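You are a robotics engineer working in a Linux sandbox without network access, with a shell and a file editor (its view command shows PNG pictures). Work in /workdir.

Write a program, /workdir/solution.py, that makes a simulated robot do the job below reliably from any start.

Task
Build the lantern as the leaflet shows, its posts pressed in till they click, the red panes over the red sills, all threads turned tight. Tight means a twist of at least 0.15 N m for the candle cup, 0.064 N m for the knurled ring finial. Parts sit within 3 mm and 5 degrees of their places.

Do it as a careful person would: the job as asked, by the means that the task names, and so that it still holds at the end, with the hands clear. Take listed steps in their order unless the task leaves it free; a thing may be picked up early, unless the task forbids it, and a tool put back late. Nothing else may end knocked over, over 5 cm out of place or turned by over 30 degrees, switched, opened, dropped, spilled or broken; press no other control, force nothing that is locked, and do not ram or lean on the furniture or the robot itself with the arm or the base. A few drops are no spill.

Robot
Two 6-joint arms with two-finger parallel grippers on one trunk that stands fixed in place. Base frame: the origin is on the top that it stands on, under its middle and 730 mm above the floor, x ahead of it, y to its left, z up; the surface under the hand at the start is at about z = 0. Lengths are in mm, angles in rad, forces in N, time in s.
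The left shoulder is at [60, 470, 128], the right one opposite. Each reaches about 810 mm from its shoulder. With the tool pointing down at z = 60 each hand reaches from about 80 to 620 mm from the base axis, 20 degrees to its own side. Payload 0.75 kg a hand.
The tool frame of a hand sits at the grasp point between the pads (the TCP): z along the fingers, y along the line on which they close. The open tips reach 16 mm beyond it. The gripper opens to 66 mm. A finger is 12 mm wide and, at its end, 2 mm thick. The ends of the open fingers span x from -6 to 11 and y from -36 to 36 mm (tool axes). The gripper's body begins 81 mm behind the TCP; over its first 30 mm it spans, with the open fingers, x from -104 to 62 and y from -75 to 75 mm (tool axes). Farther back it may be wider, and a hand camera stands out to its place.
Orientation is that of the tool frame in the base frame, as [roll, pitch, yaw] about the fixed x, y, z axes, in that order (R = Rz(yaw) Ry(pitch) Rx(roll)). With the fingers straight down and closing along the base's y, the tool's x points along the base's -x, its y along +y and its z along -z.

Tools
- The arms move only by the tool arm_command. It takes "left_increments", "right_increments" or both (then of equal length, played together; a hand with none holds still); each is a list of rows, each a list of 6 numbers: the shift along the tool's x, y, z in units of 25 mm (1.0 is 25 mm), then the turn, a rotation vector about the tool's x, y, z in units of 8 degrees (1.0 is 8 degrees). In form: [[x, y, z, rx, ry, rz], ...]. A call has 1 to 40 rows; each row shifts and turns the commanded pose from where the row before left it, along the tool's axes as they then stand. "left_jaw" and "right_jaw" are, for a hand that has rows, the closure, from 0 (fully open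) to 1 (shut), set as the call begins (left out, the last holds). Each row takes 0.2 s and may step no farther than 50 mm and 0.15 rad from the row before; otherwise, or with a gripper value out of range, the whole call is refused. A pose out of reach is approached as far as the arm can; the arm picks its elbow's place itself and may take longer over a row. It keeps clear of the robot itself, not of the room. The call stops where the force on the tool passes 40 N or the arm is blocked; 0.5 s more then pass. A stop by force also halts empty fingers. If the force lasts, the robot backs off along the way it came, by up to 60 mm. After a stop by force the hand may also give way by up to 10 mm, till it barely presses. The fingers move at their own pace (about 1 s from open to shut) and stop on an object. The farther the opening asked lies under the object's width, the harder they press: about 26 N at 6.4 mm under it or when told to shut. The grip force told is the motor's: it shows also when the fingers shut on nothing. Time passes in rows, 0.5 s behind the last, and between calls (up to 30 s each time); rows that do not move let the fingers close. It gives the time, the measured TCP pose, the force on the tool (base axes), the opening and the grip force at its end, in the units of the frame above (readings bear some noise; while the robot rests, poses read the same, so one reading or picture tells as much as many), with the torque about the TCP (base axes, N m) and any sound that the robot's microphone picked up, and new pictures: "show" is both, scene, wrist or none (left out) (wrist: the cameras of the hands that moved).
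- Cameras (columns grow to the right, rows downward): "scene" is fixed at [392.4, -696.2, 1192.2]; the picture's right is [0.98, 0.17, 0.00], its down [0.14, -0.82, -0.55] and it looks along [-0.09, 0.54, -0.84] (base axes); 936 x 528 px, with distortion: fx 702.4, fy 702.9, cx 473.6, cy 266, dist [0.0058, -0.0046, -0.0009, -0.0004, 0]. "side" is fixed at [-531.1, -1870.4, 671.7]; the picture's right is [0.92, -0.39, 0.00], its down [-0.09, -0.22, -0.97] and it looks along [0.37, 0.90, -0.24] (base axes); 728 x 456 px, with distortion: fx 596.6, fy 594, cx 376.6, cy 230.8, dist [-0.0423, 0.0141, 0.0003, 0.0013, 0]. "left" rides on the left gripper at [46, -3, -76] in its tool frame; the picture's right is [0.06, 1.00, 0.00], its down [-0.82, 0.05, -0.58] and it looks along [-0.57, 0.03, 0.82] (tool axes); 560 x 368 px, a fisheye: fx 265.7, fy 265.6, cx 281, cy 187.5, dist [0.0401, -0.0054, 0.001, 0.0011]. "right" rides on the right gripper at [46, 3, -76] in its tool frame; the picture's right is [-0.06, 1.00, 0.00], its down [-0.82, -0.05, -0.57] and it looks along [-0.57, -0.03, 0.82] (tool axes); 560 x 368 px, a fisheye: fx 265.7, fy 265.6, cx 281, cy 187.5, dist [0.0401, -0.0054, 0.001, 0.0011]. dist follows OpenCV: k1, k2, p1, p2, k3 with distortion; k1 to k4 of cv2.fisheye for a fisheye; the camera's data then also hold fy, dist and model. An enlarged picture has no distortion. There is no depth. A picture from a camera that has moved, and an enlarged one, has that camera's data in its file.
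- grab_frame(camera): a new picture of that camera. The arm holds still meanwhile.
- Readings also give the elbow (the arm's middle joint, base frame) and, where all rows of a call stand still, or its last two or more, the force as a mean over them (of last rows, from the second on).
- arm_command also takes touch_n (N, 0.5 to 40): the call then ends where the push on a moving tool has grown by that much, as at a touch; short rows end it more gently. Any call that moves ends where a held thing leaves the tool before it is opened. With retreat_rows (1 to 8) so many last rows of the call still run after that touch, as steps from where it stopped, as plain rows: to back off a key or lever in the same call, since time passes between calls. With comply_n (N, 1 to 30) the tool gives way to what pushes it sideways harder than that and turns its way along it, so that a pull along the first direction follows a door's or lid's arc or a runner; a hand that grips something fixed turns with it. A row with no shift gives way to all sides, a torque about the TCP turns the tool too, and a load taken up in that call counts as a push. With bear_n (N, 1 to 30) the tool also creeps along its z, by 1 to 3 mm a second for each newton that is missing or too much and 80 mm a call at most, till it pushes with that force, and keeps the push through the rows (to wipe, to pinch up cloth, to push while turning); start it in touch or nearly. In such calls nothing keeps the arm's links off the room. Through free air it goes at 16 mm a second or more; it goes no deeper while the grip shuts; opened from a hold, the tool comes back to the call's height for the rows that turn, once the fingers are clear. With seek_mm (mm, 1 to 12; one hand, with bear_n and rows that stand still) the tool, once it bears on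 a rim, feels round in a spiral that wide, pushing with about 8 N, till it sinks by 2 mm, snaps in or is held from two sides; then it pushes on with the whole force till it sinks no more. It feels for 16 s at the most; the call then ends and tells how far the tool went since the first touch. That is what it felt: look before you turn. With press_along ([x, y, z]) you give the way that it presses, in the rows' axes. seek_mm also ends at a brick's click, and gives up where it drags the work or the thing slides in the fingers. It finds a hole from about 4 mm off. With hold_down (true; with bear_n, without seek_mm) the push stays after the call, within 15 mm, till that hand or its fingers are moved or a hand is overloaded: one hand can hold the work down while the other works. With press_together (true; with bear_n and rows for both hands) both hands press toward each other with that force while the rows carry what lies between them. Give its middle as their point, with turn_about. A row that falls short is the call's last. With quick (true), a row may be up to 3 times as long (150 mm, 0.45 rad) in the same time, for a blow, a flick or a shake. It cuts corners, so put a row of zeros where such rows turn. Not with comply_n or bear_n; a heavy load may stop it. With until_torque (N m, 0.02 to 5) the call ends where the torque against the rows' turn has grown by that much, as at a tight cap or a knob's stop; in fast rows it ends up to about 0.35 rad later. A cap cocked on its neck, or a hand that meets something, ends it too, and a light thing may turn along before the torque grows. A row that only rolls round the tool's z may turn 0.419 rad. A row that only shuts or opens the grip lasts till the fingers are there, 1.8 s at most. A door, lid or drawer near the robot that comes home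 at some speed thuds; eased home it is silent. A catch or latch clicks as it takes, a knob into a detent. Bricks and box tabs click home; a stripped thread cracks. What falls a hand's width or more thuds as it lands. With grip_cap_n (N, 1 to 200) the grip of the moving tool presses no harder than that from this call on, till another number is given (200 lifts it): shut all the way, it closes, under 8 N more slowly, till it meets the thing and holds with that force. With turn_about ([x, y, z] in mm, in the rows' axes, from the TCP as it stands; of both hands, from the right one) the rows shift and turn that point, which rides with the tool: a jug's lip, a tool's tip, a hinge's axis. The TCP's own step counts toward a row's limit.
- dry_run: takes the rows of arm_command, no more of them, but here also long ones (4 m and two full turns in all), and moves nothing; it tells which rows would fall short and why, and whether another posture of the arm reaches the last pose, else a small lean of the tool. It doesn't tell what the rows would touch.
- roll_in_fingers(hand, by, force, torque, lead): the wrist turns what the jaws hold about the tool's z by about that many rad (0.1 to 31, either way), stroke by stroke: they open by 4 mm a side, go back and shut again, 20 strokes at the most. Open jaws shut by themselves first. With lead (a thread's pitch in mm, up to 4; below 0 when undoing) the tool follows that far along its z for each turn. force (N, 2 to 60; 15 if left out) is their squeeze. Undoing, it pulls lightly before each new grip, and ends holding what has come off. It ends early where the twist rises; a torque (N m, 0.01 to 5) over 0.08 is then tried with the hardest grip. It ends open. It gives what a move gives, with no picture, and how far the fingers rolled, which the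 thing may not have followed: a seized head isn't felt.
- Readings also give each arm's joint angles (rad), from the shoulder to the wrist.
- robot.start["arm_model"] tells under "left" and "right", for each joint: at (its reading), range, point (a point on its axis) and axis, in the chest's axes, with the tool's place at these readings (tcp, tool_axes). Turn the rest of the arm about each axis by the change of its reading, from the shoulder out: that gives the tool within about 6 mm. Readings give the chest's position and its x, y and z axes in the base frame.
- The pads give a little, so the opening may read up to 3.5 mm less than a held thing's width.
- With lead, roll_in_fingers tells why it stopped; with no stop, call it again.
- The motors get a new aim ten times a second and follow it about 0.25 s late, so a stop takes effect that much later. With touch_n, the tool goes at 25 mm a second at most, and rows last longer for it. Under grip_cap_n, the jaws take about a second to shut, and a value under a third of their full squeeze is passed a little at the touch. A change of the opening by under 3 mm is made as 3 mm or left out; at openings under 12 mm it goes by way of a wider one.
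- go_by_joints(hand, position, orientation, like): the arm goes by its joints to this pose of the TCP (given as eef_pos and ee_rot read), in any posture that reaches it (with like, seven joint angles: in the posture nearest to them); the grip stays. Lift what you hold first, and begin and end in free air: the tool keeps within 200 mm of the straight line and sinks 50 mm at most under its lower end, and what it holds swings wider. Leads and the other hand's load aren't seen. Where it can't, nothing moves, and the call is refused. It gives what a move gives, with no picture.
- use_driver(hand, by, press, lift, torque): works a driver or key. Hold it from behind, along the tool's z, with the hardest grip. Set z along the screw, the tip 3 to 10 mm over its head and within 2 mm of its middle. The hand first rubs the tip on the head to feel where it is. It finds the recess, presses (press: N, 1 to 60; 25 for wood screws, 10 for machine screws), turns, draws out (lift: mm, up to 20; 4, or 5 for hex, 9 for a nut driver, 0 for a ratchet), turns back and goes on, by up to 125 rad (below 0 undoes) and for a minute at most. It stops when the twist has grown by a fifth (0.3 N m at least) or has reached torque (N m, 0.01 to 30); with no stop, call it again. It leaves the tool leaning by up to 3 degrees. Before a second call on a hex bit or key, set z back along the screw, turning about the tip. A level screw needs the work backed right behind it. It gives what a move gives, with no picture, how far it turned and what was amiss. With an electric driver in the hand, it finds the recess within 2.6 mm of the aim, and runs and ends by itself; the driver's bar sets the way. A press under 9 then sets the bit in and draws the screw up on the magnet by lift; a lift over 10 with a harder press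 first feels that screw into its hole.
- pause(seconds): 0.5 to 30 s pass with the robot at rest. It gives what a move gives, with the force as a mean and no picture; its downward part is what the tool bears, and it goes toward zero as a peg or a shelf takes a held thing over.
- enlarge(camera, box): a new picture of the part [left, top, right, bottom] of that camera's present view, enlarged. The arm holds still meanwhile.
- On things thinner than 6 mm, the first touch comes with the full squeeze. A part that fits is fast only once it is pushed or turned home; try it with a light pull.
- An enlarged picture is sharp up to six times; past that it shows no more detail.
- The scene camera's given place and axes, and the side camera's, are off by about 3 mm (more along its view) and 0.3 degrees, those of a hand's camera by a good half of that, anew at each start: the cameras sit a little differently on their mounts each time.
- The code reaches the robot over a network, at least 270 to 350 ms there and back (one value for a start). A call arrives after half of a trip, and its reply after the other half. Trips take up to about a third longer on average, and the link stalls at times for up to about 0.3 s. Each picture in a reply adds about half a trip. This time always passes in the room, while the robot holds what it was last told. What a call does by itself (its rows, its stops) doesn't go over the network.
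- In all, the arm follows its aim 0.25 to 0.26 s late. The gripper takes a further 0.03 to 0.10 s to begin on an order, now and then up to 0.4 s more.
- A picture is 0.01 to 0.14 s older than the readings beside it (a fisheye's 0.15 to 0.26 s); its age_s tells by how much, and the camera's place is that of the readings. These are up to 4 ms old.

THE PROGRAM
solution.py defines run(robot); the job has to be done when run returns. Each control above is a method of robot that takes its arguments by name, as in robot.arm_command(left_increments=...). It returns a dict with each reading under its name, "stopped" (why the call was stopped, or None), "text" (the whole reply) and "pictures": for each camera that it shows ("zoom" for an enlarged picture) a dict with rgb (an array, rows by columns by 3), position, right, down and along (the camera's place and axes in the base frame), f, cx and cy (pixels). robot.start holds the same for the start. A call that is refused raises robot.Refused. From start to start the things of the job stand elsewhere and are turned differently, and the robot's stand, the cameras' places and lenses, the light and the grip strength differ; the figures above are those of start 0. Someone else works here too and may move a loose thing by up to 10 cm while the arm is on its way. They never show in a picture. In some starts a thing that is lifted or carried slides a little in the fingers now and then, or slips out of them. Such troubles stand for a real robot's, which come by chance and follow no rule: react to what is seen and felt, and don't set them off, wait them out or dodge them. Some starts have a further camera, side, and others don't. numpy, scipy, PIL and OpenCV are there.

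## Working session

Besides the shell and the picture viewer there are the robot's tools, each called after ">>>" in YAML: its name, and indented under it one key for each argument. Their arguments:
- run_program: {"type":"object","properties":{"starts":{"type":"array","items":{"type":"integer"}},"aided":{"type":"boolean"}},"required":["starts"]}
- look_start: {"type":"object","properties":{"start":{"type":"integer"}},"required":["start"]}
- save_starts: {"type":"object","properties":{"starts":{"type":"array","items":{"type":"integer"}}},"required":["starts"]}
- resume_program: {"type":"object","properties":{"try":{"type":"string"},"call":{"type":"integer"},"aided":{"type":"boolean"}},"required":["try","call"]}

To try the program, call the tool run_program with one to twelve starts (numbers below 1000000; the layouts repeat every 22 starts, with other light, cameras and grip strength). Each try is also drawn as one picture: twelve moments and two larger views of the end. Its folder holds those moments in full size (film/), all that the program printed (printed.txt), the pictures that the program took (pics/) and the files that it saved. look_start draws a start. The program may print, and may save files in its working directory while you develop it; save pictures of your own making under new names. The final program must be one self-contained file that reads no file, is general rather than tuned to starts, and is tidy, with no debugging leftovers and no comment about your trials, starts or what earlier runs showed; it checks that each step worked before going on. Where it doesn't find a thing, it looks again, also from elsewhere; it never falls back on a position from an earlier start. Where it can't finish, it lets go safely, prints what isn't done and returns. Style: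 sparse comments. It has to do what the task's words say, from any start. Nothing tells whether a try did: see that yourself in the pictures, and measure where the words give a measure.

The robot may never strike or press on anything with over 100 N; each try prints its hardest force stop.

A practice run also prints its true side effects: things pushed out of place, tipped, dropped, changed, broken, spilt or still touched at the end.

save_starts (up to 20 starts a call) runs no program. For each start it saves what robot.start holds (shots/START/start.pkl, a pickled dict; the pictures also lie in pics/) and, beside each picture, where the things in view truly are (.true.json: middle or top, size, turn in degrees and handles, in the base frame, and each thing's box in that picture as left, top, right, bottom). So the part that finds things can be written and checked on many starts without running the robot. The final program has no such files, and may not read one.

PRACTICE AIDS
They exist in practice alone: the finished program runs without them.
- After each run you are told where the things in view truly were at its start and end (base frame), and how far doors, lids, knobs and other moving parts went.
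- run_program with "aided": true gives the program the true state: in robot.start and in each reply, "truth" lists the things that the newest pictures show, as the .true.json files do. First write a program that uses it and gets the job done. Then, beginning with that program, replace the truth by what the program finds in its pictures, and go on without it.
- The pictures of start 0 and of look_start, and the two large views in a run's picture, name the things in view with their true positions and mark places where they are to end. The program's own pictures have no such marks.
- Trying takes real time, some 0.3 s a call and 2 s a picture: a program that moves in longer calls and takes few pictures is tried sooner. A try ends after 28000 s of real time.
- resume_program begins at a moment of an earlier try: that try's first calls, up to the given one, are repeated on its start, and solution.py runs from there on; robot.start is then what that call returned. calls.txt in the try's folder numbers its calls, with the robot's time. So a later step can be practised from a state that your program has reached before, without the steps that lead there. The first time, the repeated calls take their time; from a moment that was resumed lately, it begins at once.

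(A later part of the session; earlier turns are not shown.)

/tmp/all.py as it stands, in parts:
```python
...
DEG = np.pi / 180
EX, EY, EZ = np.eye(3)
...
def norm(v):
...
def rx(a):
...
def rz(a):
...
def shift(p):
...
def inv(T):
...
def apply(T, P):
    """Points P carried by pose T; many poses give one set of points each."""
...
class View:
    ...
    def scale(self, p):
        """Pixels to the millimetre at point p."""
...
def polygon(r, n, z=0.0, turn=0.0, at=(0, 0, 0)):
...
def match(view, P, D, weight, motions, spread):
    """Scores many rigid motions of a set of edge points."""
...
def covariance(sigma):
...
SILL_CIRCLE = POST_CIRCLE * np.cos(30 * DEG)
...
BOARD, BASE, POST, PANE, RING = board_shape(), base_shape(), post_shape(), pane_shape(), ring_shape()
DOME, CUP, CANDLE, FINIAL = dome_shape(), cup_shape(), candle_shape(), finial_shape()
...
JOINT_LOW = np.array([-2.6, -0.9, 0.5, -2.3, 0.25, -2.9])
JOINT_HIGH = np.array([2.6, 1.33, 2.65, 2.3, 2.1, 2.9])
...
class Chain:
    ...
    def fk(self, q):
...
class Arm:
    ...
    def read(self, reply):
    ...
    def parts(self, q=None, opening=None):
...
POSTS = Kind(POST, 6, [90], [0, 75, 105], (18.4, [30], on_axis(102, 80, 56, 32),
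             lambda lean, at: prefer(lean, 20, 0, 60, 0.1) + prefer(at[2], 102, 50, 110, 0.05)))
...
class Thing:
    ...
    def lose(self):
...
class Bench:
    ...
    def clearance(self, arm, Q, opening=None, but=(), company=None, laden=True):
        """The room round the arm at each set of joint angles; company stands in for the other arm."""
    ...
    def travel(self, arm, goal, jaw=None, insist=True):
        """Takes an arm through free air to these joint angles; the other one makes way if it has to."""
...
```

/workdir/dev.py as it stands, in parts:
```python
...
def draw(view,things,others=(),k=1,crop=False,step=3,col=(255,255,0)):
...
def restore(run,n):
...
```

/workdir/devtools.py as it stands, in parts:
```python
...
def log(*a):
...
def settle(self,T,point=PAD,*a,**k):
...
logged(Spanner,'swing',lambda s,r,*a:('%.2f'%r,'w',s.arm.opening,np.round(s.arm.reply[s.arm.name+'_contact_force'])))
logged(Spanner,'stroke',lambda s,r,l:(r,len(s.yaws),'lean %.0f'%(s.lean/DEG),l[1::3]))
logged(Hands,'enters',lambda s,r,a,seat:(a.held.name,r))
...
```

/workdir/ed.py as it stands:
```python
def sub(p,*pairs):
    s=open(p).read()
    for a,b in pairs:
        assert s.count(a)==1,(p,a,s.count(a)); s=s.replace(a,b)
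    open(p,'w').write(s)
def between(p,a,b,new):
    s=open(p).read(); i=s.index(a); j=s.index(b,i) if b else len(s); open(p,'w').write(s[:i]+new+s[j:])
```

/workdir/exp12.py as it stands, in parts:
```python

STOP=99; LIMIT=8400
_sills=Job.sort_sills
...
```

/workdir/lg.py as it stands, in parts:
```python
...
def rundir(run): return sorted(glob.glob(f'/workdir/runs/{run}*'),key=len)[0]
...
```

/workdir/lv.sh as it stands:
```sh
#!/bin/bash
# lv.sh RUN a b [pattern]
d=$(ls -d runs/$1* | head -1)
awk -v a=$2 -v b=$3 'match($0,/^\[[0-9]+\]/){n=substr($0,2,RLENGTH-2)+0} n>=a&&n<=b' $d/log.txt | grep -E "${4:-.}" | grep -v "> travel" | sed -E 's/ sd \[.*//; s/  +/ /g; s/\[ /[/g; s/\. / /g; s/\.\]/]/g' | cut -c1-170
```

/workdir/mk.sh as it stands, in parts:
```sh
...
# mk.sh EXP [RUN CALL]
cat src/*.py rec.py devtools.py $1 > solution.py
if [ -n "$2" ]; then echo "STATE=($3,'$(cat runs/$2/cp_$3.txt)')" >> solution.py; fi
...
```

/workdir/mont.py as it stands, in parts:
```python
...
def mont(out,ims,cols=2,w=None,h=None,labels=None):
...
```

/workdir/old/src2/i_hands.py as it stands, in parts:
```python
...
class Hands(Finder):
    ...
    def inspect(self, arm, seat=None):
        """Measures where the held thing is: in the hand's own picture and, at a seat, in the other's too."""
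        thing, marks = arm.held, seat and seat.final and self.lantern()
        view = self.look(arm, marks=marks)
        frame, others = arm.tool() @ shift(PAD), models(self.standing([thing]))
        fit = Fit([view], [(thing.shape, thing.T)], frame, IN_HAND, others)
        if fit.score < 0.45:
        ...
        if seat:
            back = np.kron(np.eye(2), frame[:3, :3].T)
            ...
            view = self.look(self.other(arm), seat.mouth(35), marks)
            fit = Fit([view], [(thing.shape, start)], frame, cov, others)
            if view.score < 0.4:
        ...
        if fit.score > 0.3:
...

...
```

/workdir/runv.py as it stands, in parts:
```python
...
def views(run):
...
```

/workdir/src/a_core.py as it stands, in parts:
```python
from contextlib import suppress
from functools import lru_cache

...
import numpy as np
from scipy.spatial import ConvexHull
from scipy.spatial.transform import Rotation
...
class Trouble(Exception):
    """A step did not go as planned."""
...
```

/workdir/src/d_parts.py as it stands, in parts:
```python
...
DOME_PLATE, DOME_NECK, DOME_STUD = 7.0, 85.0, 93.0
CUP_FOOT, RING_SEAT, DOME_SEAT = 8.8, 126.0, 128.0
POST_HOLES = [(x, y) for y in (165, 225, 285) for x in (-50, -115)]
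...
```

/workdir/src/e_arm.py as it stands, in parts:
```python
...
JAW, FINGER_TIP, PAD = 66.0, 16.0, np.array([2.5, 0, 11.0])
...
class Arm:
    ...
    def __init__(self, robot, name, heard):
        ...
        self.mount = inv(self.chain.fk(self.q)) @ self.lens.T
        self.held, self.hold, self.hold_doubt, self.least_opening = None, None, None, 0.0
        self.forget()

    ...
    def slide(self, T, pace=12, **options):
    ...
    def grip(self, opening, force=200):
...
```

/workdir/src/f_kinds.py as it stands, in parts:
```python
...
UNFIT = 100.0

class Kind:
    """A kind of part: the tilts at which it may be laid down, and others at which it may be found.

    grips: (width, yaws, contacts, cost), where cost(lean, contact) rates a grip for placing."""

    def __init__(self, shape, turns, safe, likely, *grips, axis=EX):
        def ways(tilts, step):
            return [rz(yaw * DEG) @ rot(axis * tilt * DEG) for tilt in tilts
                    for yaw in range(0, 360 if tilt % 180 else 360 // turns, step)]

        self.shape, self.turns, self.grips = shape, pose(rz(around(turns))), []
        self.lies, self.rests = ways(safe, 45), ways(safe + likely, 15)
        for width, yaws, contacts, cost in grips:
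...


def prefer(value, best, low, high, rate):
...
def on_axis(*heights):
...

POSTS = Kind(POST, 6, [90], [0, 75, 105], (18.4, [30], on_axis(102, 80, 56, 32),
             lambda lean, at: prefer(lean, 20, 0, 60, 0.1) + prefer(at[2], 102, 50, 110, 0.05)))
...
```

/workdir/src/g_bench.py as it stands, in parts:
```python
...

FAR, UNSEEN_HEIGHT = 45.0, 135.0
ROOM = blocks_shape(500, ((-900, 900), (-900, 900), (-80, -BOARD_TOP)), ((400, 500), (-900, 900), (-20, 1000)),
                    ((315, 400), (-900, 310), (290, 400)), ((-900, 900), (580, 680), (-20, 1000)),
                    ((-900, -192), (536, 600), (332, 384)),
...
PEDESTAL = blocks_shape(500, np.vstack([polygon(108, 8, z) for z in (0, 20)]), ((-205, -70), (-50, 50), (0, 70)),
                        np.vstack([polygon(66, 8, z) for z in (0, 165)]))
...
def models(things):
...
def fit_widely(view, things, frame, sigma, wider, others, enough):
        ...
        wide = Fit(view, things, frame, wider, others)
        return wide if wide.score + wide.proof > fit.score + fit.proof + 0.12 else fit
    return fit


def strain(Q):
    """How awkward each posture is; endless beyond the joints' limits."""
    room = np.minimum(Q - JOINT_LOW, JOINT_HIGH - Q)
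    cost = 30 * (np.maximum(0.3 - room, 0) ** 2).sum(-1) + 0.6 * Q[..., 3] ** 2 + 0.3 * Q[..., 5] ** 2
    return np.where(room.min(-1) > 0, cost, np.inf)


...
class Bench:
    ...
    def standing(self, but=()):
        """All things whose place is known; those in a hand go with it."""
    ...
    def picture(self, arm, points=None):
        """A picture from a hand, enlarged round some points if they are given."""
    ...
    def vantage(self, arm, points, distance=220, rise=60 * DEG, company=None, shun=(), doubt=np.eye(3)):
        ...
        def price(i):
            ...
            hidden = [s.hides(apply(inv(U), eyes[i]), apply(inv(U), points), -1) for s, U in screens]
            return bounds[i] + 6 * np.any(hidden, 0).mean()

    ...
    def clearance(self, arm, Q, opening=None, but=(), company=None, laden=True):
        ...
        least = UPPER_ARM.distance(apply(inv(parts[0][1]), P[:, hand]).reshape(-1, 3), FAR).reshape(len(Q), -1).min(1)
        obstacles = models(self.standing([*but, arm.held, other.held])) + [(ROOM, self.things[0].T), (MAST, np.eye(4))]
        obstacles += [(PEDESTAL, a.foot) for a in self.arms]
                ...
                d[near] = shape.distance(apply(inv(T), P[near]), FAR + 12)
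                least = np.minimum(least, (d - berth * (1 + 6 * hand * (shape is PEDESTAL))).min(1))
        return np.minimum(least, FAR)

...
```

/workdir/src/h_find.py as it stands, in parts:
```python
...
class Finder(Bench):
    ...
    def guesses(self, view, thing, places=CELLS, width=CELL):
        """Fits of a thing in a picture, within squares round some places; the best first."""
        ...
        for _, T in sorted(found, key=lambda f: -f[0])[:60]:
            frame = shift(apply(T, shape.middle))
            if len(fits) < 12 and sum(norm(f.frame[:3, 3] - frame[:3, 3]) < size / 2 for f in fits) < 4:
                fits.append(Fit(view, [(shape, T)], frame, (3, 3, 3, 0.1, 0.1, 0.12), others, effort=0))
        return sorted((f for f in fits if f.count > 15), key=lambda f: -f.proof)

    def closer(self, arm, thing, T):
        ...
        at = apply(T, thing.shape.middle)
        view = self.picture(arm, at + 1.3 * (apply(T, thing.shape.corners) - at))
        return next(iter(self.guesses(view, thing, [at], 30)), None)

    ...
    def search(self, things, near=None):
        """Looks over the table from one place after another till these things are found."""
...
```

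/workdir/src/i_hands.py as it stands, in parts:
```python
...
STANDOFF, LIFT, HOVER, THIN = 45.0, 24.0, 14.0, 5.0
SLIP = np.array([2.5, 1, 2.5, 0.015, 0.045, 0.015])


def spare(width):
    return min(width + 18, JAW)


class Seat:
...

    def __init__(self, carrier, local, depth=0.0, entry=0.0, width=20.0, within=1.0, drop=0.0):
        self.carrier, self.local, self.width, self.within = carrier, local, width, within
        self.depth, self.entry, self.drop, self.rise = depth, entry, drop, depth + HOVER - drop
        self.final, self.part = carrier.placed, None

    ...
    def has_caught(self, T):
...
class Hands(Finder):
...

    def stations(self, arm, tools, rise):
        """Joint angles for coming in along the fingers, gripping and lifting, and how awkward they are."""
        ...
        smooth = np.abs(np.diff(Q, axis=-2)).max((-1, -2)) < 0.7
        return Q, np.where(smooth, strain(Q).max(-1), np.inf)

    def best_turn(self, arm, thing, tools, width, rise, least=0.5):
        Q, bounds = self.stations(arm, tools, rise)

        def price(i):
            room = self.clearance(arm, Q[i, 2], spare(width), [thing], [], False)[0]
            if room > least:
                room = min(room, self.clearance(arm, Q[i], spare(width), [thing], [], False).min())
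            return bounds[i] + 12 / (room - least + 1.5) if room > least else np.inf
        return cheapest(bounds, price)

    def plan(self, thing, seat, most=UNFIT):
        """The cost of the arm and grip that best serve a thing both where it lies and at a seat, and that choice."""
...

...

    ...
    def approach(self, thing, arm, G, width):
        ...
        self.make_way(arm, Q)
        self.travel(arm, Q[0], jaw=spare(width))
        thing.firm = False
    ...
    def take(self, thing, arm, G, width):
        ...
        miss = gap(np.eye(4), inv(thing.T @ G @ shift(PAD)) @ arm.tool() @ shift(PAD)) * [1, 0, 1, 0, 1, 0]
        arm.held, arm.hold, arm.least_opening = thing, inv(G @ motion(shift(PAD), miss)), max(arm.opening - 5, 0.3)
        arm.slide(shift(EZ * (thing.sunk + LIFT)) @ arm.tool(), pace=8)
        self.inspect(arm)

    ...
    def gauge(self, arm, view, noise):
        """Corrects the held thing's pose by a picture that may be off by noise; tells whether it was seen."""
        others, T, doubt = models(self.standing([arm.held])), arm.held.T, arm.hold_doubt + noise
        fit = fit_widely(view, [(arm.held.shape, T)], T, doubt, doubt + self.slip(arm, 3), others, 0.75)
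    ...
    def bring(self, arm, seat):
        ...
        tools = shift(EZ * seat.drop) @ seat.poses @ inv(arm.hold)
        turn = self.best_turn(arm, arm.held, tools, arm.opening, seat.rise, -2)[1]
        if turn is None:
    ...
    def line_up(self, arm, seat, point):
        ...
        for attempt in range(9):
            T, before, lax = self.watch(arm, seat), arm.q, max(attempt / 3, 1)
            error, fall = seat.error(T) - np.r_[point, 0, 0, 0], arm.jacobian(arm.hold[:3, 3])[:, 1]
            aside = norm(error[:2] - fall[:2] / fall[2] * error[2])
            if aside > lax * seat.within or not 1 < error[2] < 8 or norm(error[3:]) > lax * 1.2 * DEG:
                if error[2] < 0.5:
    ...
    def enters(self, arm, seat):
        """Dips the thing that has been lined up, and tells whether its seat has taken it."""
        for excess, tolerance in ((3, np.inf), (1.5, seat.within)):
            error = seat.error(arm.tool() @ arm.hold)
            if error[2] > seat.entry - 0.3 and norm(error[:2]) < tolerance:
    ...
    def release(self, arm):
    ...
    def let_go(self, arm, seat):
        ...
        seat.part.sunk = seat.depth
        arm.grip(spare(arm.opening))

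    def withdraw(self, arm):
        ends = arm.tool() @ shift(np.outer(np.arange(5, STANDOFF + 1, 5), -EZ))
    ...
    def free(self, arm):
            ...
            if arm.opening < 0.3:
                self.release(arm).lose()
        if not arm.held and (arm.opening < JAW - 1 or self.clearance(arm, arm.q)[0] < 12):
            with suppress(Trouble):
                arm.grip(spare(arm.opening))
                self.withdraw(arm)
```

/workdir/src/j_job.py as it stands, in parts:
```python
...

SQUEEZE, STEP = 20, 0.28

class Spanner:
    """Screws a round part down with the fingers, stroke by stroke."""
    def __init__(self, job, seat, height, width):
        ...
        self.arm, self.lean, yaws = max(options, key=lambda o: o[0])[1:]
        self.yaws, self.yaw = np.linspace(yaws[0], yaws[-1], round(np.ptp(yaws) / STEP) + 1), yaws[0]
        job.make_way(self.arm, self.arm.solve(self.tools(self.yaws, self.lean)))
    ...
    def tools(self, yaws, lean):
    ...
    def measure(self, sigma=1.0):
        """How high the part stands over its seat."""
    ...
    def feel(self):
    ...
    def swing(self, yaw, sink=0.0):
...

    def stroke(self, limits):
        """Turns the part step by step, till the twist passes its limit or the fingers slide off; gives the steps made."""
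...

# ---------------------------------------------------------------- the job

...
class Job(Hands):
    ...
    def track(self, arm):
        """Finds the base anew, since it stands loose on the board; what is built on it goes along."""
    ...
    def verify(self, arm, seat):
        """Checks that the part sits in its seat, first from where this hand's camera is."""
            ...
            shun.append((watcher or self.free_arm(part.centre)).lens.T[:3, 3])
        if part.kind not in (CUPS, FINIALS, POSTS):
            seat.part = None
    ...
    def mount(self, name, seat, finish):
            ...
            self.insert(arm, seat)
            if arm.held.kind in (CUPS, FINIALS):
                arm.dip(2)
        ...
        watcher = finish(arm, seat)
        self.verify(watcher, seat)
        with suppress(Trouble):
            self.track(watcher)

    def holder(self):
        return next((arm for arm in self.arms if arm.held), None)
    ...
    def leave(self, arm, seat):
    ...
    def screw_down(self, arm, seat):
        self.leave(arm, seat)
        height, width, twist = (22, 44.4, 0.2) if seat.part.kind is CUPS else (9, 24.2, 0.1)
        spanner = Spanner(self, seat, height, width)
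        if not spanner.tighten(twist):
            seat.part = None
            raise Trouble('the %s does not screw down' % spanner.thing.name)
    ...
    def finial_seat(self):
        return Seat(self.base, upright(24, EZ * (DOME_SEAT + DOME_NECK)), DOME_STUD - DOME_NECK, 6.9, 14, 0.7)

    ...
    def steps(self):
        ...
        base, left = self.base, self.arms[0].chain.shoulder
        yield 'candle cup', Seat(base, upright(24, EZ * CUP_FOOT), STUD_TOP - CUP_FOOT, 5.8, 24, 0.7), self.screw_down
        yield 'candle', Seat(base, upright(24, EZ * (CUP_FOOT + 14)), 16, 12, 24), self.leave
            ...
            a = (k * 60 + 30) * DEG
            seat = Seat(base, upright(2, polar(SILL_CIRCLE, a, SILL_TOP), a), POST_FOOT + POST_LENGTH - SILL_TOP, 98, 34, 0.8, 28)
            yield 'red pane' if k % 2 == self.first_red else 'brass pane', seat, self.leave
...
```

```bash
cd /workdir && export OMP_NUM_THREADS=1 OPENBLAS_NUM_THREADS=1 && cp -r src old/src018 && python - <<'E'
from ed import *
between('src/f_kinds.py','class Kind:','        self.shape, self.turns',
'''class Kind:
    """A kind of part: the ways, (tilt, spin about its own axis), in which it may be laid down, and others in which it may lie.

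    grips: (width, yaws, contacts, cost), where cost(lean, contact) rates a grip for placing; spin: how far it may roll."""

    def __init__(self, shape, turns, safe, likely, *grips, spin=0.0):
        def ways(tilts, step):
            return [rz(yaw * DEG) @ rx(tilt * DEG) @ rz(roll * DEG) for tilt, roll in tilts
                    for yaw in range(0, 360 if tilt % 180 else 360 // turns, step)]

        self.spin = covariance(spin * np.eye(6)[5])
''')
between('src/f_kinds.py','POSTS = Kind',None,
'''POSTS = Kind(POST, 6, [(90, 0)], [(0, 0), (80, 0), (100, 0)],
             (18.4, [30], on_axis(102, 80, 56, 32),
              lambda lean, at: prefer(lean, 20, 0, 60, 0.1) + prefer(at[2], 102, 50, 110, 0.05)))
PANES = Kind(PANE, 2, [(90, 90)], [(0, 0), (78, 90)],
             (2, [90], [(0, y, z) for y in (-12, 0, 12) for z in (91, 50, 15)],
              lambda lean, at: prefer(lean, 10, -60, 60, 0.03) + prefer(at[2], 91, 80, 100, 0) + abs(at[1]) / 12),
             (58, [0], on_axis(90, 50, 15),
              lambda lean, at: 4 + prefer(lean, 20, -60, 70, 0.03) + prefer(at[2], 90, 80, 100, 0)))
CUPS = Kind(CUP, 24, [(0, 0), (48, 0)], [(180, 0)],
            (44.4, [0], on_axis(22), lambda lean, at: prefer(lean, 10, -40, 50, 0.05)))
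CANDLES = Kind(CANDLE, 24, [(0, 0), (90, 0)], [(180, 0)],
               (36, [0], on_axis(32, 12), lambda lean, at: prefer(lean, 20, -60, 70, 0.04) + prefer(at[2], 32, 30, 40, 0)))
RINGS = Kind(RING, 6, [(0, 0)], [],
             (11.35, [0], [(0, side * SILL_CIRCLE, 6.5) for side in (1, -1)], lambda lean, at: prefer(lean, 10, -40, 50, 0.05)))
DOMES = Kind(DOME, 6, [(0, 0)], [(8, 0)],
             (23.8, [0, 20, 40], on_axis(77), lambda lean, at: prefer(lean, 25, -30, 80, 0.04)))
FINIALS = Kind(FINIAL, 2, [(0, 0), (104, 0), (97, 35), (97, -35)], [(88, 90)],
               (24.2, range(0, 180, 15), on_axis(8), lambda lean, at: prefer(lean, 45, -30, 95, 0.03)),
               (28.4, [90], [(0, y, 28) for y in (-2, 2)], lambda lean, at: UNFIT), spin=0.3)
''')
sub('src/g_bench.py',
('return wide if wide.score + wide.proof > fit.score + fit.proof + 0.12 else fit',
 'return wide if wide.proof > 0.35 and wide.score + wide.proof > fit.score + fit.proof + 0.12 else fit'),
('''    """How awkward each posture is; endless beyond the joints' limits."""
    room = np.minimum(Q - JOINT_LOW, JOINT_HIGH - Q)''','''    """How awkward each posture is; endless where it passes the joints' limits by more than slack."""
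    room = np.minimum(Q - JOINT_LOW, JOINT_HIGH - Q)'''),
('def strain(Q):','def strain(Q, slack=0.0):'),
('room.min(-1) > 0, cost','room.min(-1) > -slack, cost'),
('return bounds[i] + 6 * np.any(hidden, 0).mean()','return bounds[i] - 5 * np.log(1 - 0.98 * np.any(hidden, 0).mean())'),
('''        obstacles = models(self.standing([*but''','''        guarded = apply(parts[2][1] @ inv(arm.chain.fk(Q)) @ arm.foot, EZ * GUARD_HEIGHT)
        least = np.minimum(least, norm(P[:, hand] - guarded[:, None]).min(1) - GUARD_RADIUS)
        obstacles = models(self.standing([*but'''),
('(d - berth * (1 + 6 * hand * (shape is PEDESTAL))).min(1)','(d - berth * (1 + 3 * hand * (shape is PEDESTAL))).min(1)'),
('FAR, UNSEEN_HEIGHT = 45.0, 135.0\n','FAR, UNSEEN_HEIGHT = 45.0, 135.0\nGUARD_HEIGHT, GUARD_RADIUS = 40.0, 121.0  # the robot keeps a hand, as its motors read it, out of this ball at the arm\'s foot\n'),
)
sub('src/h_find.py',
('''            frame = shift(apply(T, shape.middle))
''','''            frame, cov = T @ shift(shape.middle), covariance((3, 3, 3, 0.1, 0.1, 0.12)) + thing.kind.spin
'''),
('frame, (3, 3, 3, 0.1, 0.1, 0.12), others','frame, cov, others'),
('view = self.picture(arm, at + 1.3 * (apply(T, thing.shape.corners) - at))','view = self.picture(arm, at + np.vstack([1.3 * (apply(T, thing.shape.corners) - at), polygon(40, 8)]))'),
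)
E
grep -l "hand on the robot" runs/*/log.txt
cat > b8.py <<'E'
from runv import *
import re
for run in sys.argv[1:]:
    V=views(run); txt=open(rundir(run)+'/log.txt').read(); n0=int(re.search(r'\[(\d+)\] CHECKPOINT',txt)[1]); j=restore(run,n0); true={t.name:t.centre for t in j.loose}
    for n,name,p,at in re.findall(r'\[(\d+)\] +guesses ([a-z ]+) ([\d.]+)/[\d.]+(\[.*?\])',txt):
        v=V.get(int(n))
        if not v or not v.zoom or int(n)>n0: continue
        at=np.array(eval(at),float); th=[t for t in j.loose if t.name==name][0]; k=min(1,v.size[0]/84/v.scale(at))
        if k>.9: continue
        v.rgb=cv2.resize(v.rgb,None,fx=k,fy=k,interpolation=cv2.INTER_LINEAR); v.size=np.array(v.rgb.shape[1::-1]); v.f=v.f*k; v.c=(v.c+.5)*k-.5
        keep=j.things; j.things=[t for t in v.things]; r=j.guesses(v,th,[at],30); j.things=keep
        print(run[-2:],n,name,'TRUE' if norm(at-true[name])<20 else 'spur','k %.1f'%k,p,'-> %.2f/%.2f'%(r[0].proof,r[0].score) if r else None,flush=True)
E
(python b8.py 018_start3{4,5,6,7,8,9} > o1.txt & python b8.py 018_start{40,45,46,47,50,51} > o2.txt; wait); cat o1.txt o2.txt | python -c "
import sys,re,collections
D=collections.defaultdict(list)
for l in sys.stdin:
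    m=re.match(r'\d+ \d+ (.*) (TRUE|spur) k \S+ (\S+) -> (\S+)/',l)
    if m: D[m[1],m[2]].append((m[4][1:],m[3][1:]))
for k in sorted(D): print(k,' '.join('%s<%s'%x for x in sorted(D[k])))
"
```

```text
runs/017_start30/log.txt
('candle', 'TRUE') .42<.46 .59<.57 .78<.76
('candle', 'spur') .29<.45 .30<.29 .32<.55 .37<.38 .48<.40 .57<.54
('candle cup', 'TRUE') .31<.55 .53<.60 .81<.81 .81<.81 .81<.81 .82<.82 .84<.83 .84<.84 .84<.86 .85<.84 .87<.86 .89<.87 .90<.89 .91<.91 .91<.91 .92<.92 .92<.92
('candle cup', 'spur') .29<.22
('finial', 'TRUE') .37<.34 .54<.44 .55<.54 .56<.39 .63<.45 .63<.51 .67<.54 .76<.58
('finial', 'spur') .21<.20 .24<.21 .24<.24 .24<.24 .26<.25 .29<.20 .29<.24 .29<.29 .32<.29 .33<.25 .34<.35 .36<.20 .37<.37 .56<.39 .57<.48 .57<.58 .58<.45 .60<.46 .69<.58
```

```bash
cd /workdir && export OMP_NUM_THREADS=1 OPENBLAS_NUM_THREADS=1 && grep -h finial o1.txt o2.txt | awk '{split($9,a,"/"); if (a[1]>0.5||$4=="TRUE") print}'; grep -h "candle spur" o1.txt o2.txt; python - <<'E'
from runv import *
import re
ims=[];lab=[]
for l in open('o1.txt').readlines()+open('o2.txt').readlines():
    m=re.match(r'(\d+) (\d+) (finial|candle) spur k \S+ \S+ -> (\S+)/',l)
    if m and float(m[4])>.45:
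        v=views('018_start'+m[1])[int(m[2])]; ims.append(draw(v,[(s,U) for s,U,_ in v.fits],(),300/v.size[0])); lab.append(m[1]+' '+m[2])
mont('v/a.png',ims,4,300,labels=lab)
E
```

```text
34 25 finial TRUE k 0.9 0.59 None
34 33 finial TRUE k 0.8 0.34 -> 0.37/0.46
35 33 finial TRUE k 0.7 0.54 -> 0.67/0.77
36 36 finial spur k 0.7 0.45 -> 0.58/0.64
37 32 finial TRUE k 0.7 0.39 -> 0.56/0.67
37 38 finial TRUE k 0.8 0.51 -> 0.63/0.74
38 33 finial spur k 0.7 0.46 -> 0.60/0.66
40 32 finial TRUE k 0.7 0.44 -> 0.54/0.65
45 39 finial TRUE k 0.8 0.58 -> 0.76/0.82
46 32 finial spur k 0.9 0.58 -> 0.57/0.69
46 35 finial spur k 0.8 0.58 -> 0.69/0.79
47 34 finial TRUE k 0.7 0.45 -> 0.63/0.67
50 33 finial spur k 0.7 0.39 -> 0.56/0.64
50 36 finial spur k 0.8 0.48 -> 0.57/0.68
51 30 finial TRUE k 0.8 0.54 -> 0.55/0.73
34 10 candle spur k 0.9 0.29 -> 0.30/0.38
34 24 candle spur k 0.9 0.45 -> 0.29/0.35
35 20 candle spur k 0.8 0.40 -> 0.48/0.68
38 22 candle spur k 0.8 0.38 -> 0.37/0.52
45 23 candle spur k 0.8 0.55 -> 0.32/0.34
47 21 candle spur k 0.8 0.54 -> 0.57/0.68
```

View /workdir/v/a.png

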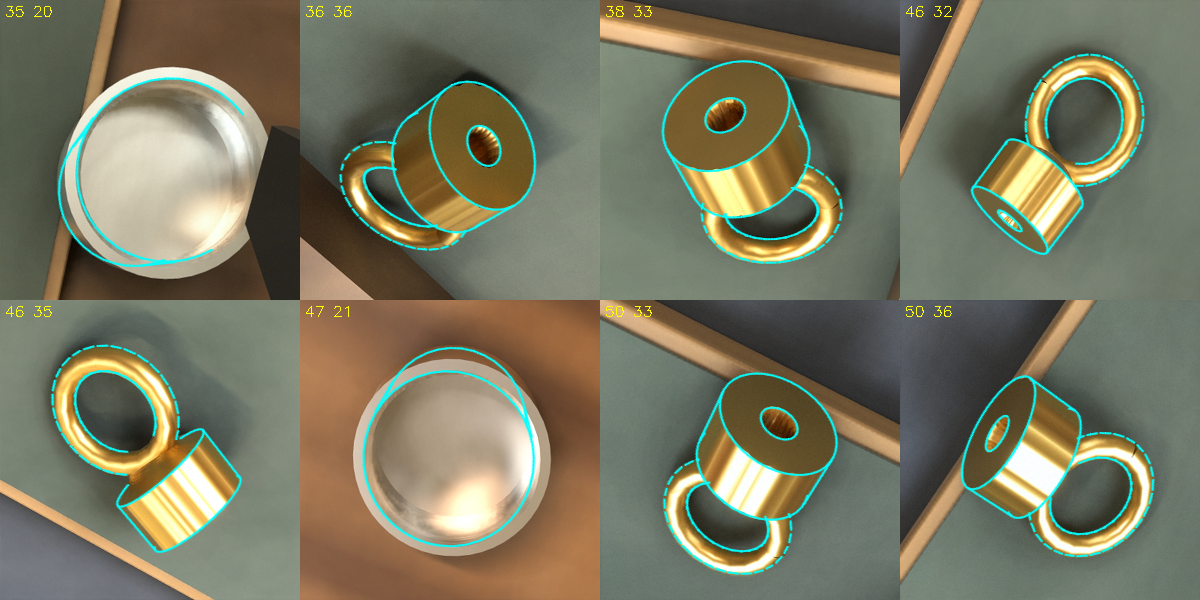

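```bash
cd /workdir && export OMP_NUM_THREADS=1 OPENBLAS_NUM_THREADS=1 && ./lv.sh 017_start30 1300 1312 | tail -12; grep -h "=sight_in dome\|=sight_in crown" runs/018*/log.txt | cut -c1-90 | sort -k3 | awk '{printf "%s; ", $0} END{print ""}' | sed 's/\[[0-9]*\] *=sight_in//g; s/  */ /g'; python - <<'E'
from ed import *
sub('src/i_hands.py',
('''def spare(width):
    return min(width + 18, JAW)''','''def spare(width, more=GAPES[0]):
    return min(width + more, JAW)'''),
('SLIP = np','GAPES = 18, 13, 8\nSLIP = np'),
('def stations(self, arm, tools, rise):','def stations(self, arm, tools, rise, slack=0.0):'),
('strain(Q).max(-1), np.inf)','strain(Q, slack).max(-1), np.inf)'),
('''least=0.5):
        Q, bounds = self.stations(arm, tools, rise)
''','''least=0.5, slack=0.0):
        (Q, bounds), opening = self.stations(arm, tools, rise, slack), spare(width, GAPES[-1])
'''),
('self.clearance(arm, Q[i, 2], spare(width), [thing]','self.clearance(arm, Q[i, 2], opening, [thing]'),
('self.clearance(arm, Q[i], spare(width), [thing]','self.clearance(arm, Q[i], opening, [thing]'),
('12 / (room - least + 1.5)','30 / (room - least + 2)'),
('''    def plan(self''','''    def gape(self, arm, Q, thing, width):
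        """The opening that leaves the fingers most room, between a thing and what lies round it."""
        def room(opening):
            return min((opening - width) / 2, self.clearance(arm, Q, opening, [thing], [], False).min() + 4)
        return max((spare(width, more) for more in GAPES), key=lambda opening: room(opening) + 0.05 * opening)

    def plan(self'''),
('self.travel(arm, Q[0], jaw=spare(width))','self.travel(arm, Q[0], jaw=self.gape(arm, Q[:3], thing, width))'),
('''max(arm.opening - 5, 0.3)
        arm.slide(''','''max(arm.opening - 5, 0.3)
        arm.first_hold = arm.hold
        arm.slide('''),
('''        others, T, doubt = models''','''        arm.hold_doubt = arm.hold_doubt + arm.held.kind.spin
        others, T, doubt = models'''),
('seat.rise, -2)[1]','seat.rise, -2, 0.1)[1]'),
('''max(attempt / 3, 1)
''','''max(attempt / 3, 1)
            if seat.threaded and seat.has_caught(T):
                return
'''),
('''        for excess, tolerance in ((3, np.inf), (1.5, seat.within)):
''','''        funnel = seat.depth - seat.entry
        for excess, tolerance in ((2.5 + 0.35 * funnel, np.inf), (4, seat.within + 0.15 * funnel)):
'''),
('within=1.0, drop=0.0):','within=1.0, drop=0.0, threaded=False):'),
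('self.final, self.part = carrier.placed, None','self.final, self.threaded, self.part, self.tight = carrier.placed, threaded, None, False'),
('''        arm.grip(spare(arm.opening))

    def withdraw''','''        arm.grip(self.gape(arm, arm.q, seat.part, arm.opening))

    def withdraw'''),
('''                self.release(arm).lose()
''','''                self.release(arm).lose()
            elif arm.opening < THIN:
                arm.hold = arm.first_hold
'''),
)
sub('src/e_arm.py',('self.held, self.hold, self.hold_doubt, self.least_opening = None, None, None, 0.0','self.held, self.hold, self.first_hold, self.hold_doubt, self.least_opening = None, None, None, None, 0.0'))
E
```

```text
[1307] settle False calls 9 left [-232.6 258 -209 -9.9 12.7 17.7]
[1308] =grip left (0, 10) 0.0
[1309] ! trouble in tighten the hand was stopped at the finial
[1309] ! trouble in screw_down the hand was stopped at the finial
[1309] ! trouble in mount the hand was stopped at the finial
[1309] > free left
[1310] =grip left (18.0,) 17.0
[1310] > withdraw left
[1311] !! left stopped: stopped in row 3 (left hand): the arm was blocked (hand on the robot's body); the commanded pose is now the measured one heard: None
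[1311] > free right
[1312] =grip right (58.8,) 58.8
[1312] > withdraw right
 crown ring False False; crown ring True [ 0.1 0. 0.6 -0.2 -0.2 0.1]; crown ring True [ 0.1 -0. 0.2 -0. 0.1 -0.3]; crown ring True [ 0.1 -0.1 2.2 -0.3 -0.1 0.2]; crown ring True [ 0.4 -0. 0.4 0. -0.1 0.2]; crown ring True [ 0.8 -0.1 0.7 -0. -0.2 0. ]; crown ring True [-0.1 0.1 0.7 0. -0.1 -0. ]; crown ring True [-0.2 0.2 0.5 0. 0. 0.2]; crown ring True [-0.2 -0.2 -0. -0.1 -0. 0.1]; crown ring True [-0.4 0.6 0.2 -0.1 0.3 -0.1]; crown ring True [-0.5 -0. 0.7 0.1 -0.1 -0.2]; crown ring True [-0.7 0. 0.6 0.1 -0.1 -0.1]; dome True [ 0.2 0.2 0.1 0.1 -0.2 -0.3]; dome True [ 0.2 -0.3 0.2 0. -0. 0.1]; dome True [ 0.3 -0.2 0.3 0. -0. 0.3]; dome True [ 0.6 -0.8 0.4 -0. -0.1 1. ]; dome True [ 0.6 -0.9 0.5 0. -0. -0.1]; dome True [ 0.7 -0.3 -0.3 0. -0.1 -0.2]; dome True [ 1.1 0.2 -0.2 0.3 0. -0. ]; dome True [ 1.1 -0.7 0.3 -0. -0. -0.1]; dome True [ 1.2 -1.2 0.4 -0.2 -0.1 -0.4]; dome True [ 1.3 -1.2 0.1 0. -0.1 0. ]; dome True [-0.1 0.2 -0.2 0.3 0. -0.1]; 
```

```bash
cd /workdir && export OMP_NUM_THREADS=1 OPENBLAS_NUM_THREADS=1 && python - <<'E'
from ed import *
sub('src/d_parts.py',('8.8, 126.0, 128.0','8.8, 126.4, 128.2'))
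between('src/j_job.py','    def stroke(self, limits):','# ---------------------------------------------------------------- the job',
'''    def stroke(self, height, idle, twist):
        """Turns the part, at one go while it is high and then in short steps; tells whether it met this twist."""
        arm, end, held = self.arm, self.yaws[-1], -np.inf
        arm.settle(self.tools(self.yaw, self.lean), within=(1, 1.5, 1.5 * DEG), tries=3)
        arm.grip(0, SQUEEZE)
        if arm.opening < self.width - 4:
            raise Trouble('the fingers missed the %s' % self.thing.name)
        step = max((height - NEARLY_HOME) / ADVANCE, STEP)
        while self.yaw > end and arm.opening > self.width - 4 and held < idle(self.yaw) + twist:
            felt, step = self.swing(max(self.yaw - step, end), 2.5), STEP
            held = self.feel() if felt > idle(self.yaw) + 0.8 * twist else -np.inf
        arm.grip(spare(self.width))
        return held > idle(self.yaw) + twist and held > self.feel() + 0.8 * twist

    def tighten(self, twist):
        """Turns till the part, down on its seat, meets the hand with this twist, or the fingers only slip on it."""
        friction = [self.swing(yaw) for yaw in self.yaws[1:]]
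        idle = partial(np.interp, xp=self.yaws[:0:-1], fp=gaussian_filter1d(friction[::-1], 0.8 if self.lean else 3))
        lowest, expected, in_vain = np.inf, np.inf, 0.0
        while in_vain < 9:
            self.swing(self.yaws[0])
            height = self.measure()
            if height < lowest - 0.4:
                lowest, in_vain = height, 0.0
            stopped = self.stroke(min(height, expected), idle, twist)
            turned = self.yaws[0] - self.yaw
            expected, in_vain = height - ADVANCE * turned, in_vain + max(turned, 1.5)
            if stopped and expected < NEARLY_HOME:
                break
        self.job.withdraw(self.arm)
        return (expected if stopped else height) < NEARLY_HOME


''')
sub('src/j_job.py',
('SQUEEZE, STEP = 20, 0.28','SQUEEZE, STEP, NEARLY_HOME = 20, 0.14, 0.8\nADVANCE = 1 / (2 * np.pi)  # mm to the radian'),
('round(np.ptp(yaws) / STEP) + 1), yaws[0]','10 if self.lean else 6), yaws[0]'),
('''        self.verify(watcher, seat)
        with suppress(Trouble):
            self.track(watcher)
''','''        with suppress(Trouble):
            self.track(watcher)
        self.verify(watcher, seat)
'''),
('if arm.held.kind in (CUPS, FINIALS):','if seat.threaded:'),
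('if part.kind not in (CUPS, FINIALS, POSTS):','if not seat.threaded and part.kind is not POSTS:'),
('''        self.leave(arm, seat)
        height, width, twist = (22, 44.4, 0.2) if seat.part.kind is CUPS else (9, 24.2, 0.1)
        spanner = Spanner(self, seat, height, width)
        if not spanner.tighten(twist):
''','''        watcher = self.leave(arm, seat)
        if seat.tight:
            return watcher
        height, width, twist = (22, 44.4, 0.22) if seat.part.kind is CUPS else (9, 24.2, 0.125)
        spanner = Spanner(self, seat, height, width)
        seat.tight = spanner.tighten(twist)
        if not seat.tight:
'''),
('DOME_STUD - DOME_NECK, 6.9, 14, 0.7)','DOME_STUD - DOME_NECK, 7, 14, 0.7, threaded=True)'),
('STUD_TOP - CUP_FOOT, 5.8, 24, 0.7)','STUD_TOP - CUP_FOOT, 6, 24, 0.7, threaded=True)'),
('SILL_TOP, 98, 34','SILL_TOP, 99.5, 34'),
)
sub('src/a_core.py',('import lru_cache','import lru_cache, partial'),('from scipy.spatial import ConvexHull','from scipy.ndimage import gaussian_filter1d\nfrom scipy.spatial import ConvexHull'))
sub('devtools.py',("lambda s,r,l:(r,len(s.yaws),'lean %.0f'%(s.lean/DEG),l[1::3])","lambda s,r,h,idle,tw:(r,'%.1f'%(s.yaws[0]-s.yaw),'lean %.0f'%(s.lean/DEG),'%.2f'%(idle(s.yaw)+tw))"))
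sub('exp12.py',('LIMIT=8400','LIMIT=9000'))
E
python chk.py; python st.py 018 cup 8 | cut -c1-150 | head -24;  python st.py 018 finial 8.5 | cut -c1-150; grep -h -m1 "=measure" runs/018*/log.txt | tr '\n' ' '
```

```text
unused local r in tube
unused local weight in tube
unused local step in samples
unused local uv in samples
unused local normal in samples
unused local spread in search
unused local at in base_shape
unused local x in pair
unused local y in pair
unused local z in pair
unused local j in cup_shape
unused local side in finger_shape
unused local z in finger_shape
unused local thick in finger_shape
unused local alike in learn
unused local at in steps
unused local step in ways
unused local at in lambda
unused local at in lambda
unused local at in lambda
unused local at in lambda
unused local lean in lambda
unused local at in lambda
unused local but in standing
unused local Q in room
unused local view in search
unused local tools in stations
unused local width in price
unused local thing in stop_at
unused local at in stop_at
unused local found in redness
unused local top in sort_sills
unused globals {'run', 'wrap'}
unused defs {'run', 'wrap', 'on_plane'}
unused attrs set()
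unknown self attrs {'ERRORS'}
long lines 17 lines 2002
34 95 c l10 T [ 0.7 -0.9 11.9 0.2 0.1 0 ] sx 0.2 from -0.3 0.8 -0.5 -> 0.3 0.4 3.6 F -1 2 2
35 65 c l10 T [ 0.7 -0.9 12.4 0.1 0.1 0 ] sx 0.3 from 0.8 0.4 -0.5 -> 0.2 0.2 3.7 F -0 2 2
36 104 c l30 F [ 1 -0.7 13.5 -0.8 -0.6 0 ] sx 0.5 from 0.9 0.2 -0.5 -> 1.6 -1.3 7.4 F -4 6 1
36 122 c l30 T [ 0.4 0.2 11.2 -0.5 -0.3 0 ] sx 0.5 from 0.8 -0.3 -0.5 -> -0.3 0.2 4.1 F -6 6 -0
37 69 c l20 T [ 0.3 -0.1 10.4 -0.3 -0.2 0 ] sx 0.5 from 0.9 -0 -0.5 -> -0.9 0.1 4.4 F -6 4 2
38 85 c l10 T [ 0.5 -0.4 11.6 0 -0.2 0 ] sx 0.3 from -0.3 0.8 -0.5 -> -0 0.3 3.8 F 1 0 3
39 67 c l20 T [ 0.4 -1.1 12.6 -0.6 -0 0 ] sx 0.4 from 0.8 0.5 -0.2 -> 0.2 -0.1 5 F -5 7 1
40 69 c l0 T [ 0.9 -0.9 12.9 0.1 -0.1 0 ] sx 0.2 from -0.2 0.9 -0.5 -> 0.3 0.2 4.8 F -0 2 -1
45 74 c l10 F [ 0.7 -0.9 11.2 0.1 0.1 0 ] sx 0.5 from 0.8 0.4 -0.5 -> 1.4 -1.6 7.5 F 0 -0 2
45 84 c l10 F [ 0.5 -0.6 11.9 0.1 -0 0 ] sx 0.3 from 0 0.7 -0.7 -> 0.3 -0.2 6.3 F -2 4 0
45 95 c l10 F [ 0.6 -0.9 11.3 0.3 0.1 0 ] sx 0.4 from 0.8 0.4 -0.5 -> 0.1 -0.6 5.9 F -1 2 1
45 122 c l10 F [ 1.3 0.1 12.9 -0 -0.1 0 ] sx 0.3 from 0.7 0.6 -0.5 -> 0.8 0.7 6.2 F -1 0 2
45 136 c l10 T [ -0.5 -0.6 12 -0.7 0.4 0 ] sx 0.3 from 0 0.7 -0.7 -> -0.1 0.5 3.5 F -1 0 2
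46 84 c l10 T [ 0.4 -0.1 10.2 -0.1 -0.2 0 ] sx 0.3 from -0 0.9 -0.5 -> -0 0.6 3.5 F -3 2 0
47 84 c l20 F [ 0.6 -0.8 13.3 -0.6 -0.5 0 ] sx 0.3 from 0.6 0.5 -0.7 -> -0.7 1.1 6.4 F -1 1 2
47 92 c l20 T [ 0.3 -0.7 11.5 -0.6 -0.7 0 ] sx 0.3 from 0.7 0.6 -0.5 -> 0.1 0.1 3.8 F -2 4 1
50 85 c l30 T [ 0.6 -0.3 10.3 -0.8 0 0 ] sx 0.2 from -0.2 0.8 -0.5 -> -0.1 0.5 3.7 F -1 0 2
34 822 f l90 T [ -0.3 0 10.2 -0.4 -0.3 0 ] sx 0.4 from 0.8 0.3 -0.5 -> 0.5 -0 5.9 F -4 4 3
35 818 f l70 T [ 0.2 1.3 11.9 -0.3 -0.1 0 ] sx 0.3 from -0.5 0.9 0 -> 0.1 -0.2 6.1 F -4 6 2
37 1017 f l90 T [ 0 1 11.7 -0.6 0 0 ] sx 0.2 from 0 0.9 -0.5 -> -0.2 -0.8 5.9 F -0 3 2
40 819 f l90 T [ 0.1 0.7 12.3 -1.1 0.3 0 ] sx 0.2 from 0.4 0.6 -0.7 -> 0.1 -0.3 6.1 F -2 6 3
46 800 f r70 T [ -0.2 -0.4 12.8 1 -0 0 ] sx 0.4 from 0.8 -0.3 -0.5 -> -0 -0.1 6.1 F -0 -0 0
47 1013 f r90 T [ -0.2 -1.4 12 0.7 -0.6 0 ] sx 0.3 from 0.6 -0.5 -0.7 -> 0 -0.7 5.6 F -1 2 3
51 739 f l80 T [ -0.5 0.2 11.3 0.2 -0.3 0 ] sx 0.4 from 0.8 0.4 -0.5 -> 0.2 0.1 6.1 F -1 0 1
[103]   =measure 3.86 [72]   =measure 3.87 [130]   =measure 4.04 [77]   =measure 4.09 [92]   =measure 3.94 [78]   =measure 4.14 [76]   =measure 3.77 [144]   =measure 3.99 [92]   =measure 3.81 [100]   =measure 3.45 [93]   =measure 4.11 [749]   =measure 6.07 
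```

```bash
cd /workdir && export OMP_NUM_THREADS=1 OPENBLAS_NUM_THREADS=1 && python - <<'E'
from ed import *
sub('src/j_job.py',
('STUD_TOP - CUP_FOOT, 6, 24','STUD_TOP - CUP_FOOT, 5.5, 24'),
('24.2, 0.125','24.2, 0.13'),
('if stopped and expected < NEARLY_HOME:','if stopped and expected < HOME:'),
('else height) < NEARLY_HOME','else height) < HOME'),
('(height - NEARLY_HOME)','(height - FREE_RUN)'),
('SQUEEZE, STEP, NEARLY_HOME = 20, 0.14, 0.8\n','SQUEEZE, STEP = 20, 0.14\nFREE_RUN, HOME = 0.8, 1.3  # heights: down to which a part is turned at one go, and under which a stop counts\n'),
)
sub('sim.py',("def lookXX","def lookXX")) if False else None
E
(python sim.py 0 1 2 3 4 5 6 7 8 9 10 > o1.txt 2>&1 & python sim.py 11 12 13 14 15 16 17 18 19 20 21 > o2.txt 2>&1; wait); cat o1.txt o2.txt
```

```text
 0 0s|l20...... (l0/4.8)|r30...|l20...|l20...|l20...|l20...|l20...|l20...|l30..... v0|l50.... v6|l30.... v0|l60.... v11|r40.... v0|r60.... v11|l0...|l20...|r70... (l0/4.8) 30s
 1 0s|l10...... (l0/4.8)|r60...|l30...|l30...|l20...|l20...|l20...|l20...|l50.... v6|r20e.... v27|r30.... v0|r40...... v0|r30.... v0|r50.... v6|l0...|l30...|l90...... (l40/2.2) 32s
 2 1s|l10...... (l0/4.8)|r70...|l20...|l20...|l20...|l20...|l20...|l20...|l40.... v0|l50.... v11|r30.... v0|r60.... v11|r40.... v0|r50.... v6|l0...|l20...|l80...... (l30/2.6) 29s
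 3 1s|l20... (r0/4.8)|r20...|r40...|l30...|l20...|l20...|l20...|l20...|r40.... v0|l50.... v6|r20.... v0|r40.... v0|r20.... v0|r40.... v0|l10...|l30...|r80...... (r40/2.2) 30s
 4 l90 50s|l10...... (l0/4.8)|r50....|l20...|l20...|l20...|l20...|l20...|l20...|l40.... v0|l60.... v11|r30.... v0|r50.... v6|r30.... v0|r50.... v6|l0...|l20...|l70...... (l30/2.4) 83s
 5 l100 52s|l10...... (l0/4.8)|r20...|l20...|l20...|l20...|l20...|l20...|l20...|l40.... v0|l60.... v11|r30.... v0|r50.... v6|r40.... v0|r50.... v6|l0...|l20...|r80...... (l30/2.2) 90s
 6 1s|l30...... (l0/4.8)|r70...|l20...|l20...|l20...|l20...|l20...|l30...|l40.... v0|r20e.... v27|r30.... v0|r50.... v6|r30.... v0|r40...... v0|l0...|l20...|r90...... (l40/2.6) 42s
 7 1s|l40...... (l0/4.8)|r20...|l20...|l20...|l20...|l20...|l20...|l20...|l40.... v0|l60.... v11|r30.... v0|r60.... v11|r40.... v0|r50.... v6|l0...|l20...|l60...... (l30/2.4) 27s
 8 l100 55s|l20...... (l0/4.8)|r70...|l20...|l20...|l20...|l20...|l20...|l30...|l40.... v0|l60.... v11|r40.... v0|r60.... v11|r40.... v0|r60.... v11|l0...|l20...|r80...... (l20/2.4) 91s
 9 1s|l20...... (l0/4.8)|r30...|l20...|l20...|l20...|l20...|l20...|l20...|l40.... v0|l60.... v11|r40.... v0|r60.... v11|r40.... v0|r50.... v6|l0...|l20...|r60... (l30/2.6) 36s
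10 1s|l10...... (l0/4.8)|r30...|l20...|l20...|l20...|l20...|l20...|l20...|l30...... v0|l50.... v6|l40.... v0|r60.... v11|r40.... v0|r60.... v11|l0...|l20...|l90....... (l20/2.8) 32s
11 l100 47s|TROUBLE no way to grip the candle cup ['mount', 'fetch', 'lay_out'] 104s
12 0s|l10...... (l0/4.8)|r20...|l20...|l20...|l20...|l20...|l20...|l20...|l30.... v0|l50.... v6|r30.... v0|r50.... v6|r30.... v0|r40.... v0|l0...|l20...|l90....... (l10/2.6) 34s
13 1s|l0...... (l0/4.8)|r20...|l20...|l20...|l20...|l20...|l20...|l20...|r20e.... v27|l30.... v0|r40.... v0|l50...... v6|r30.... v0|r50.... v6|l0...|l20...|l90....... (l20/2.8) 34s
14 1s|l40...... (l0/4.8)|r20...|r40...|l30...|l20...|l20...|l20...|l30...|l50.... v6|r40.... v0|r20.... v0|r40...... v0|r20.... v0|r40.... v0|l0...|l30...|l80...... (l40/2.2) 41s
15 l100 58s|l20...... (l0/4.8)|r70...|l20...|l20...|l20...|l20...|l20...|l20...|l40.... v0|l60.... v11|r30.... v0|r60.... v11|r40.... v0|r50.... v6|l0...|l20...|r80...... (l30/2.4) 96s
16 1s|l10...... (l0/4.8)|r20...|l20...|l20...|l20...|l20...|l20...|l20...|l30.... v0|l50.... v6|r30.... v0|r50.... v6|r40.... v0|l60.... v11|l0...|l20...|l80....... (l10/3.0) 38s
17 1s|l10...... (l0/4.8)|r50...|l20...|l20...|l20...|l20...|l20...|l20...|l40.... v0|l60.... v11|r30.... v0|r50.... v6|r30.... v0|r50.... v6|l0...|l20...|r60...... (l30/2.4) 31s
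18 0s|l0...... (l0/4.8)|r10...|l20...|l20...|l20...|l20...|l20...|l20...|l40.... v0|r50.... v6|r30.... v0|r50.... v6|r30.... v0|r40.... v0|l0...|l20...|l90...... (l30/2.2) 32s
19 l100 44s|l10...... (l0/4.8)|r20...|l20...|l20...|l20...|l20...|l20...|l20...|l30.... v0|l50.... v11|r30.... v0|r60.... v11|r30.... v0|r50.... v6|l0...|l20...|r70...... (l30/2.6) 83s
20 1s|l20...... (l0/4.8)|r20...|l20...|l20...|l20...|l20...|l20...|l30...|l40.... v0|l60.... v13|r30.... v0|r60.... v11|r30.... v0|r50...... v6|l0...|l20...|l80...... (l30/2.4) 35s
21 1s|l0...... (l0/4.8)|r20...|l30...|l20...|l20...|l20...|l20...|l20...|l40.... v0|l60.... v13|r30.... v0|r50.... v6|r30.... v0|r40.... v0|l0...|l20...|l70...... (l40/2.4) 41s
```

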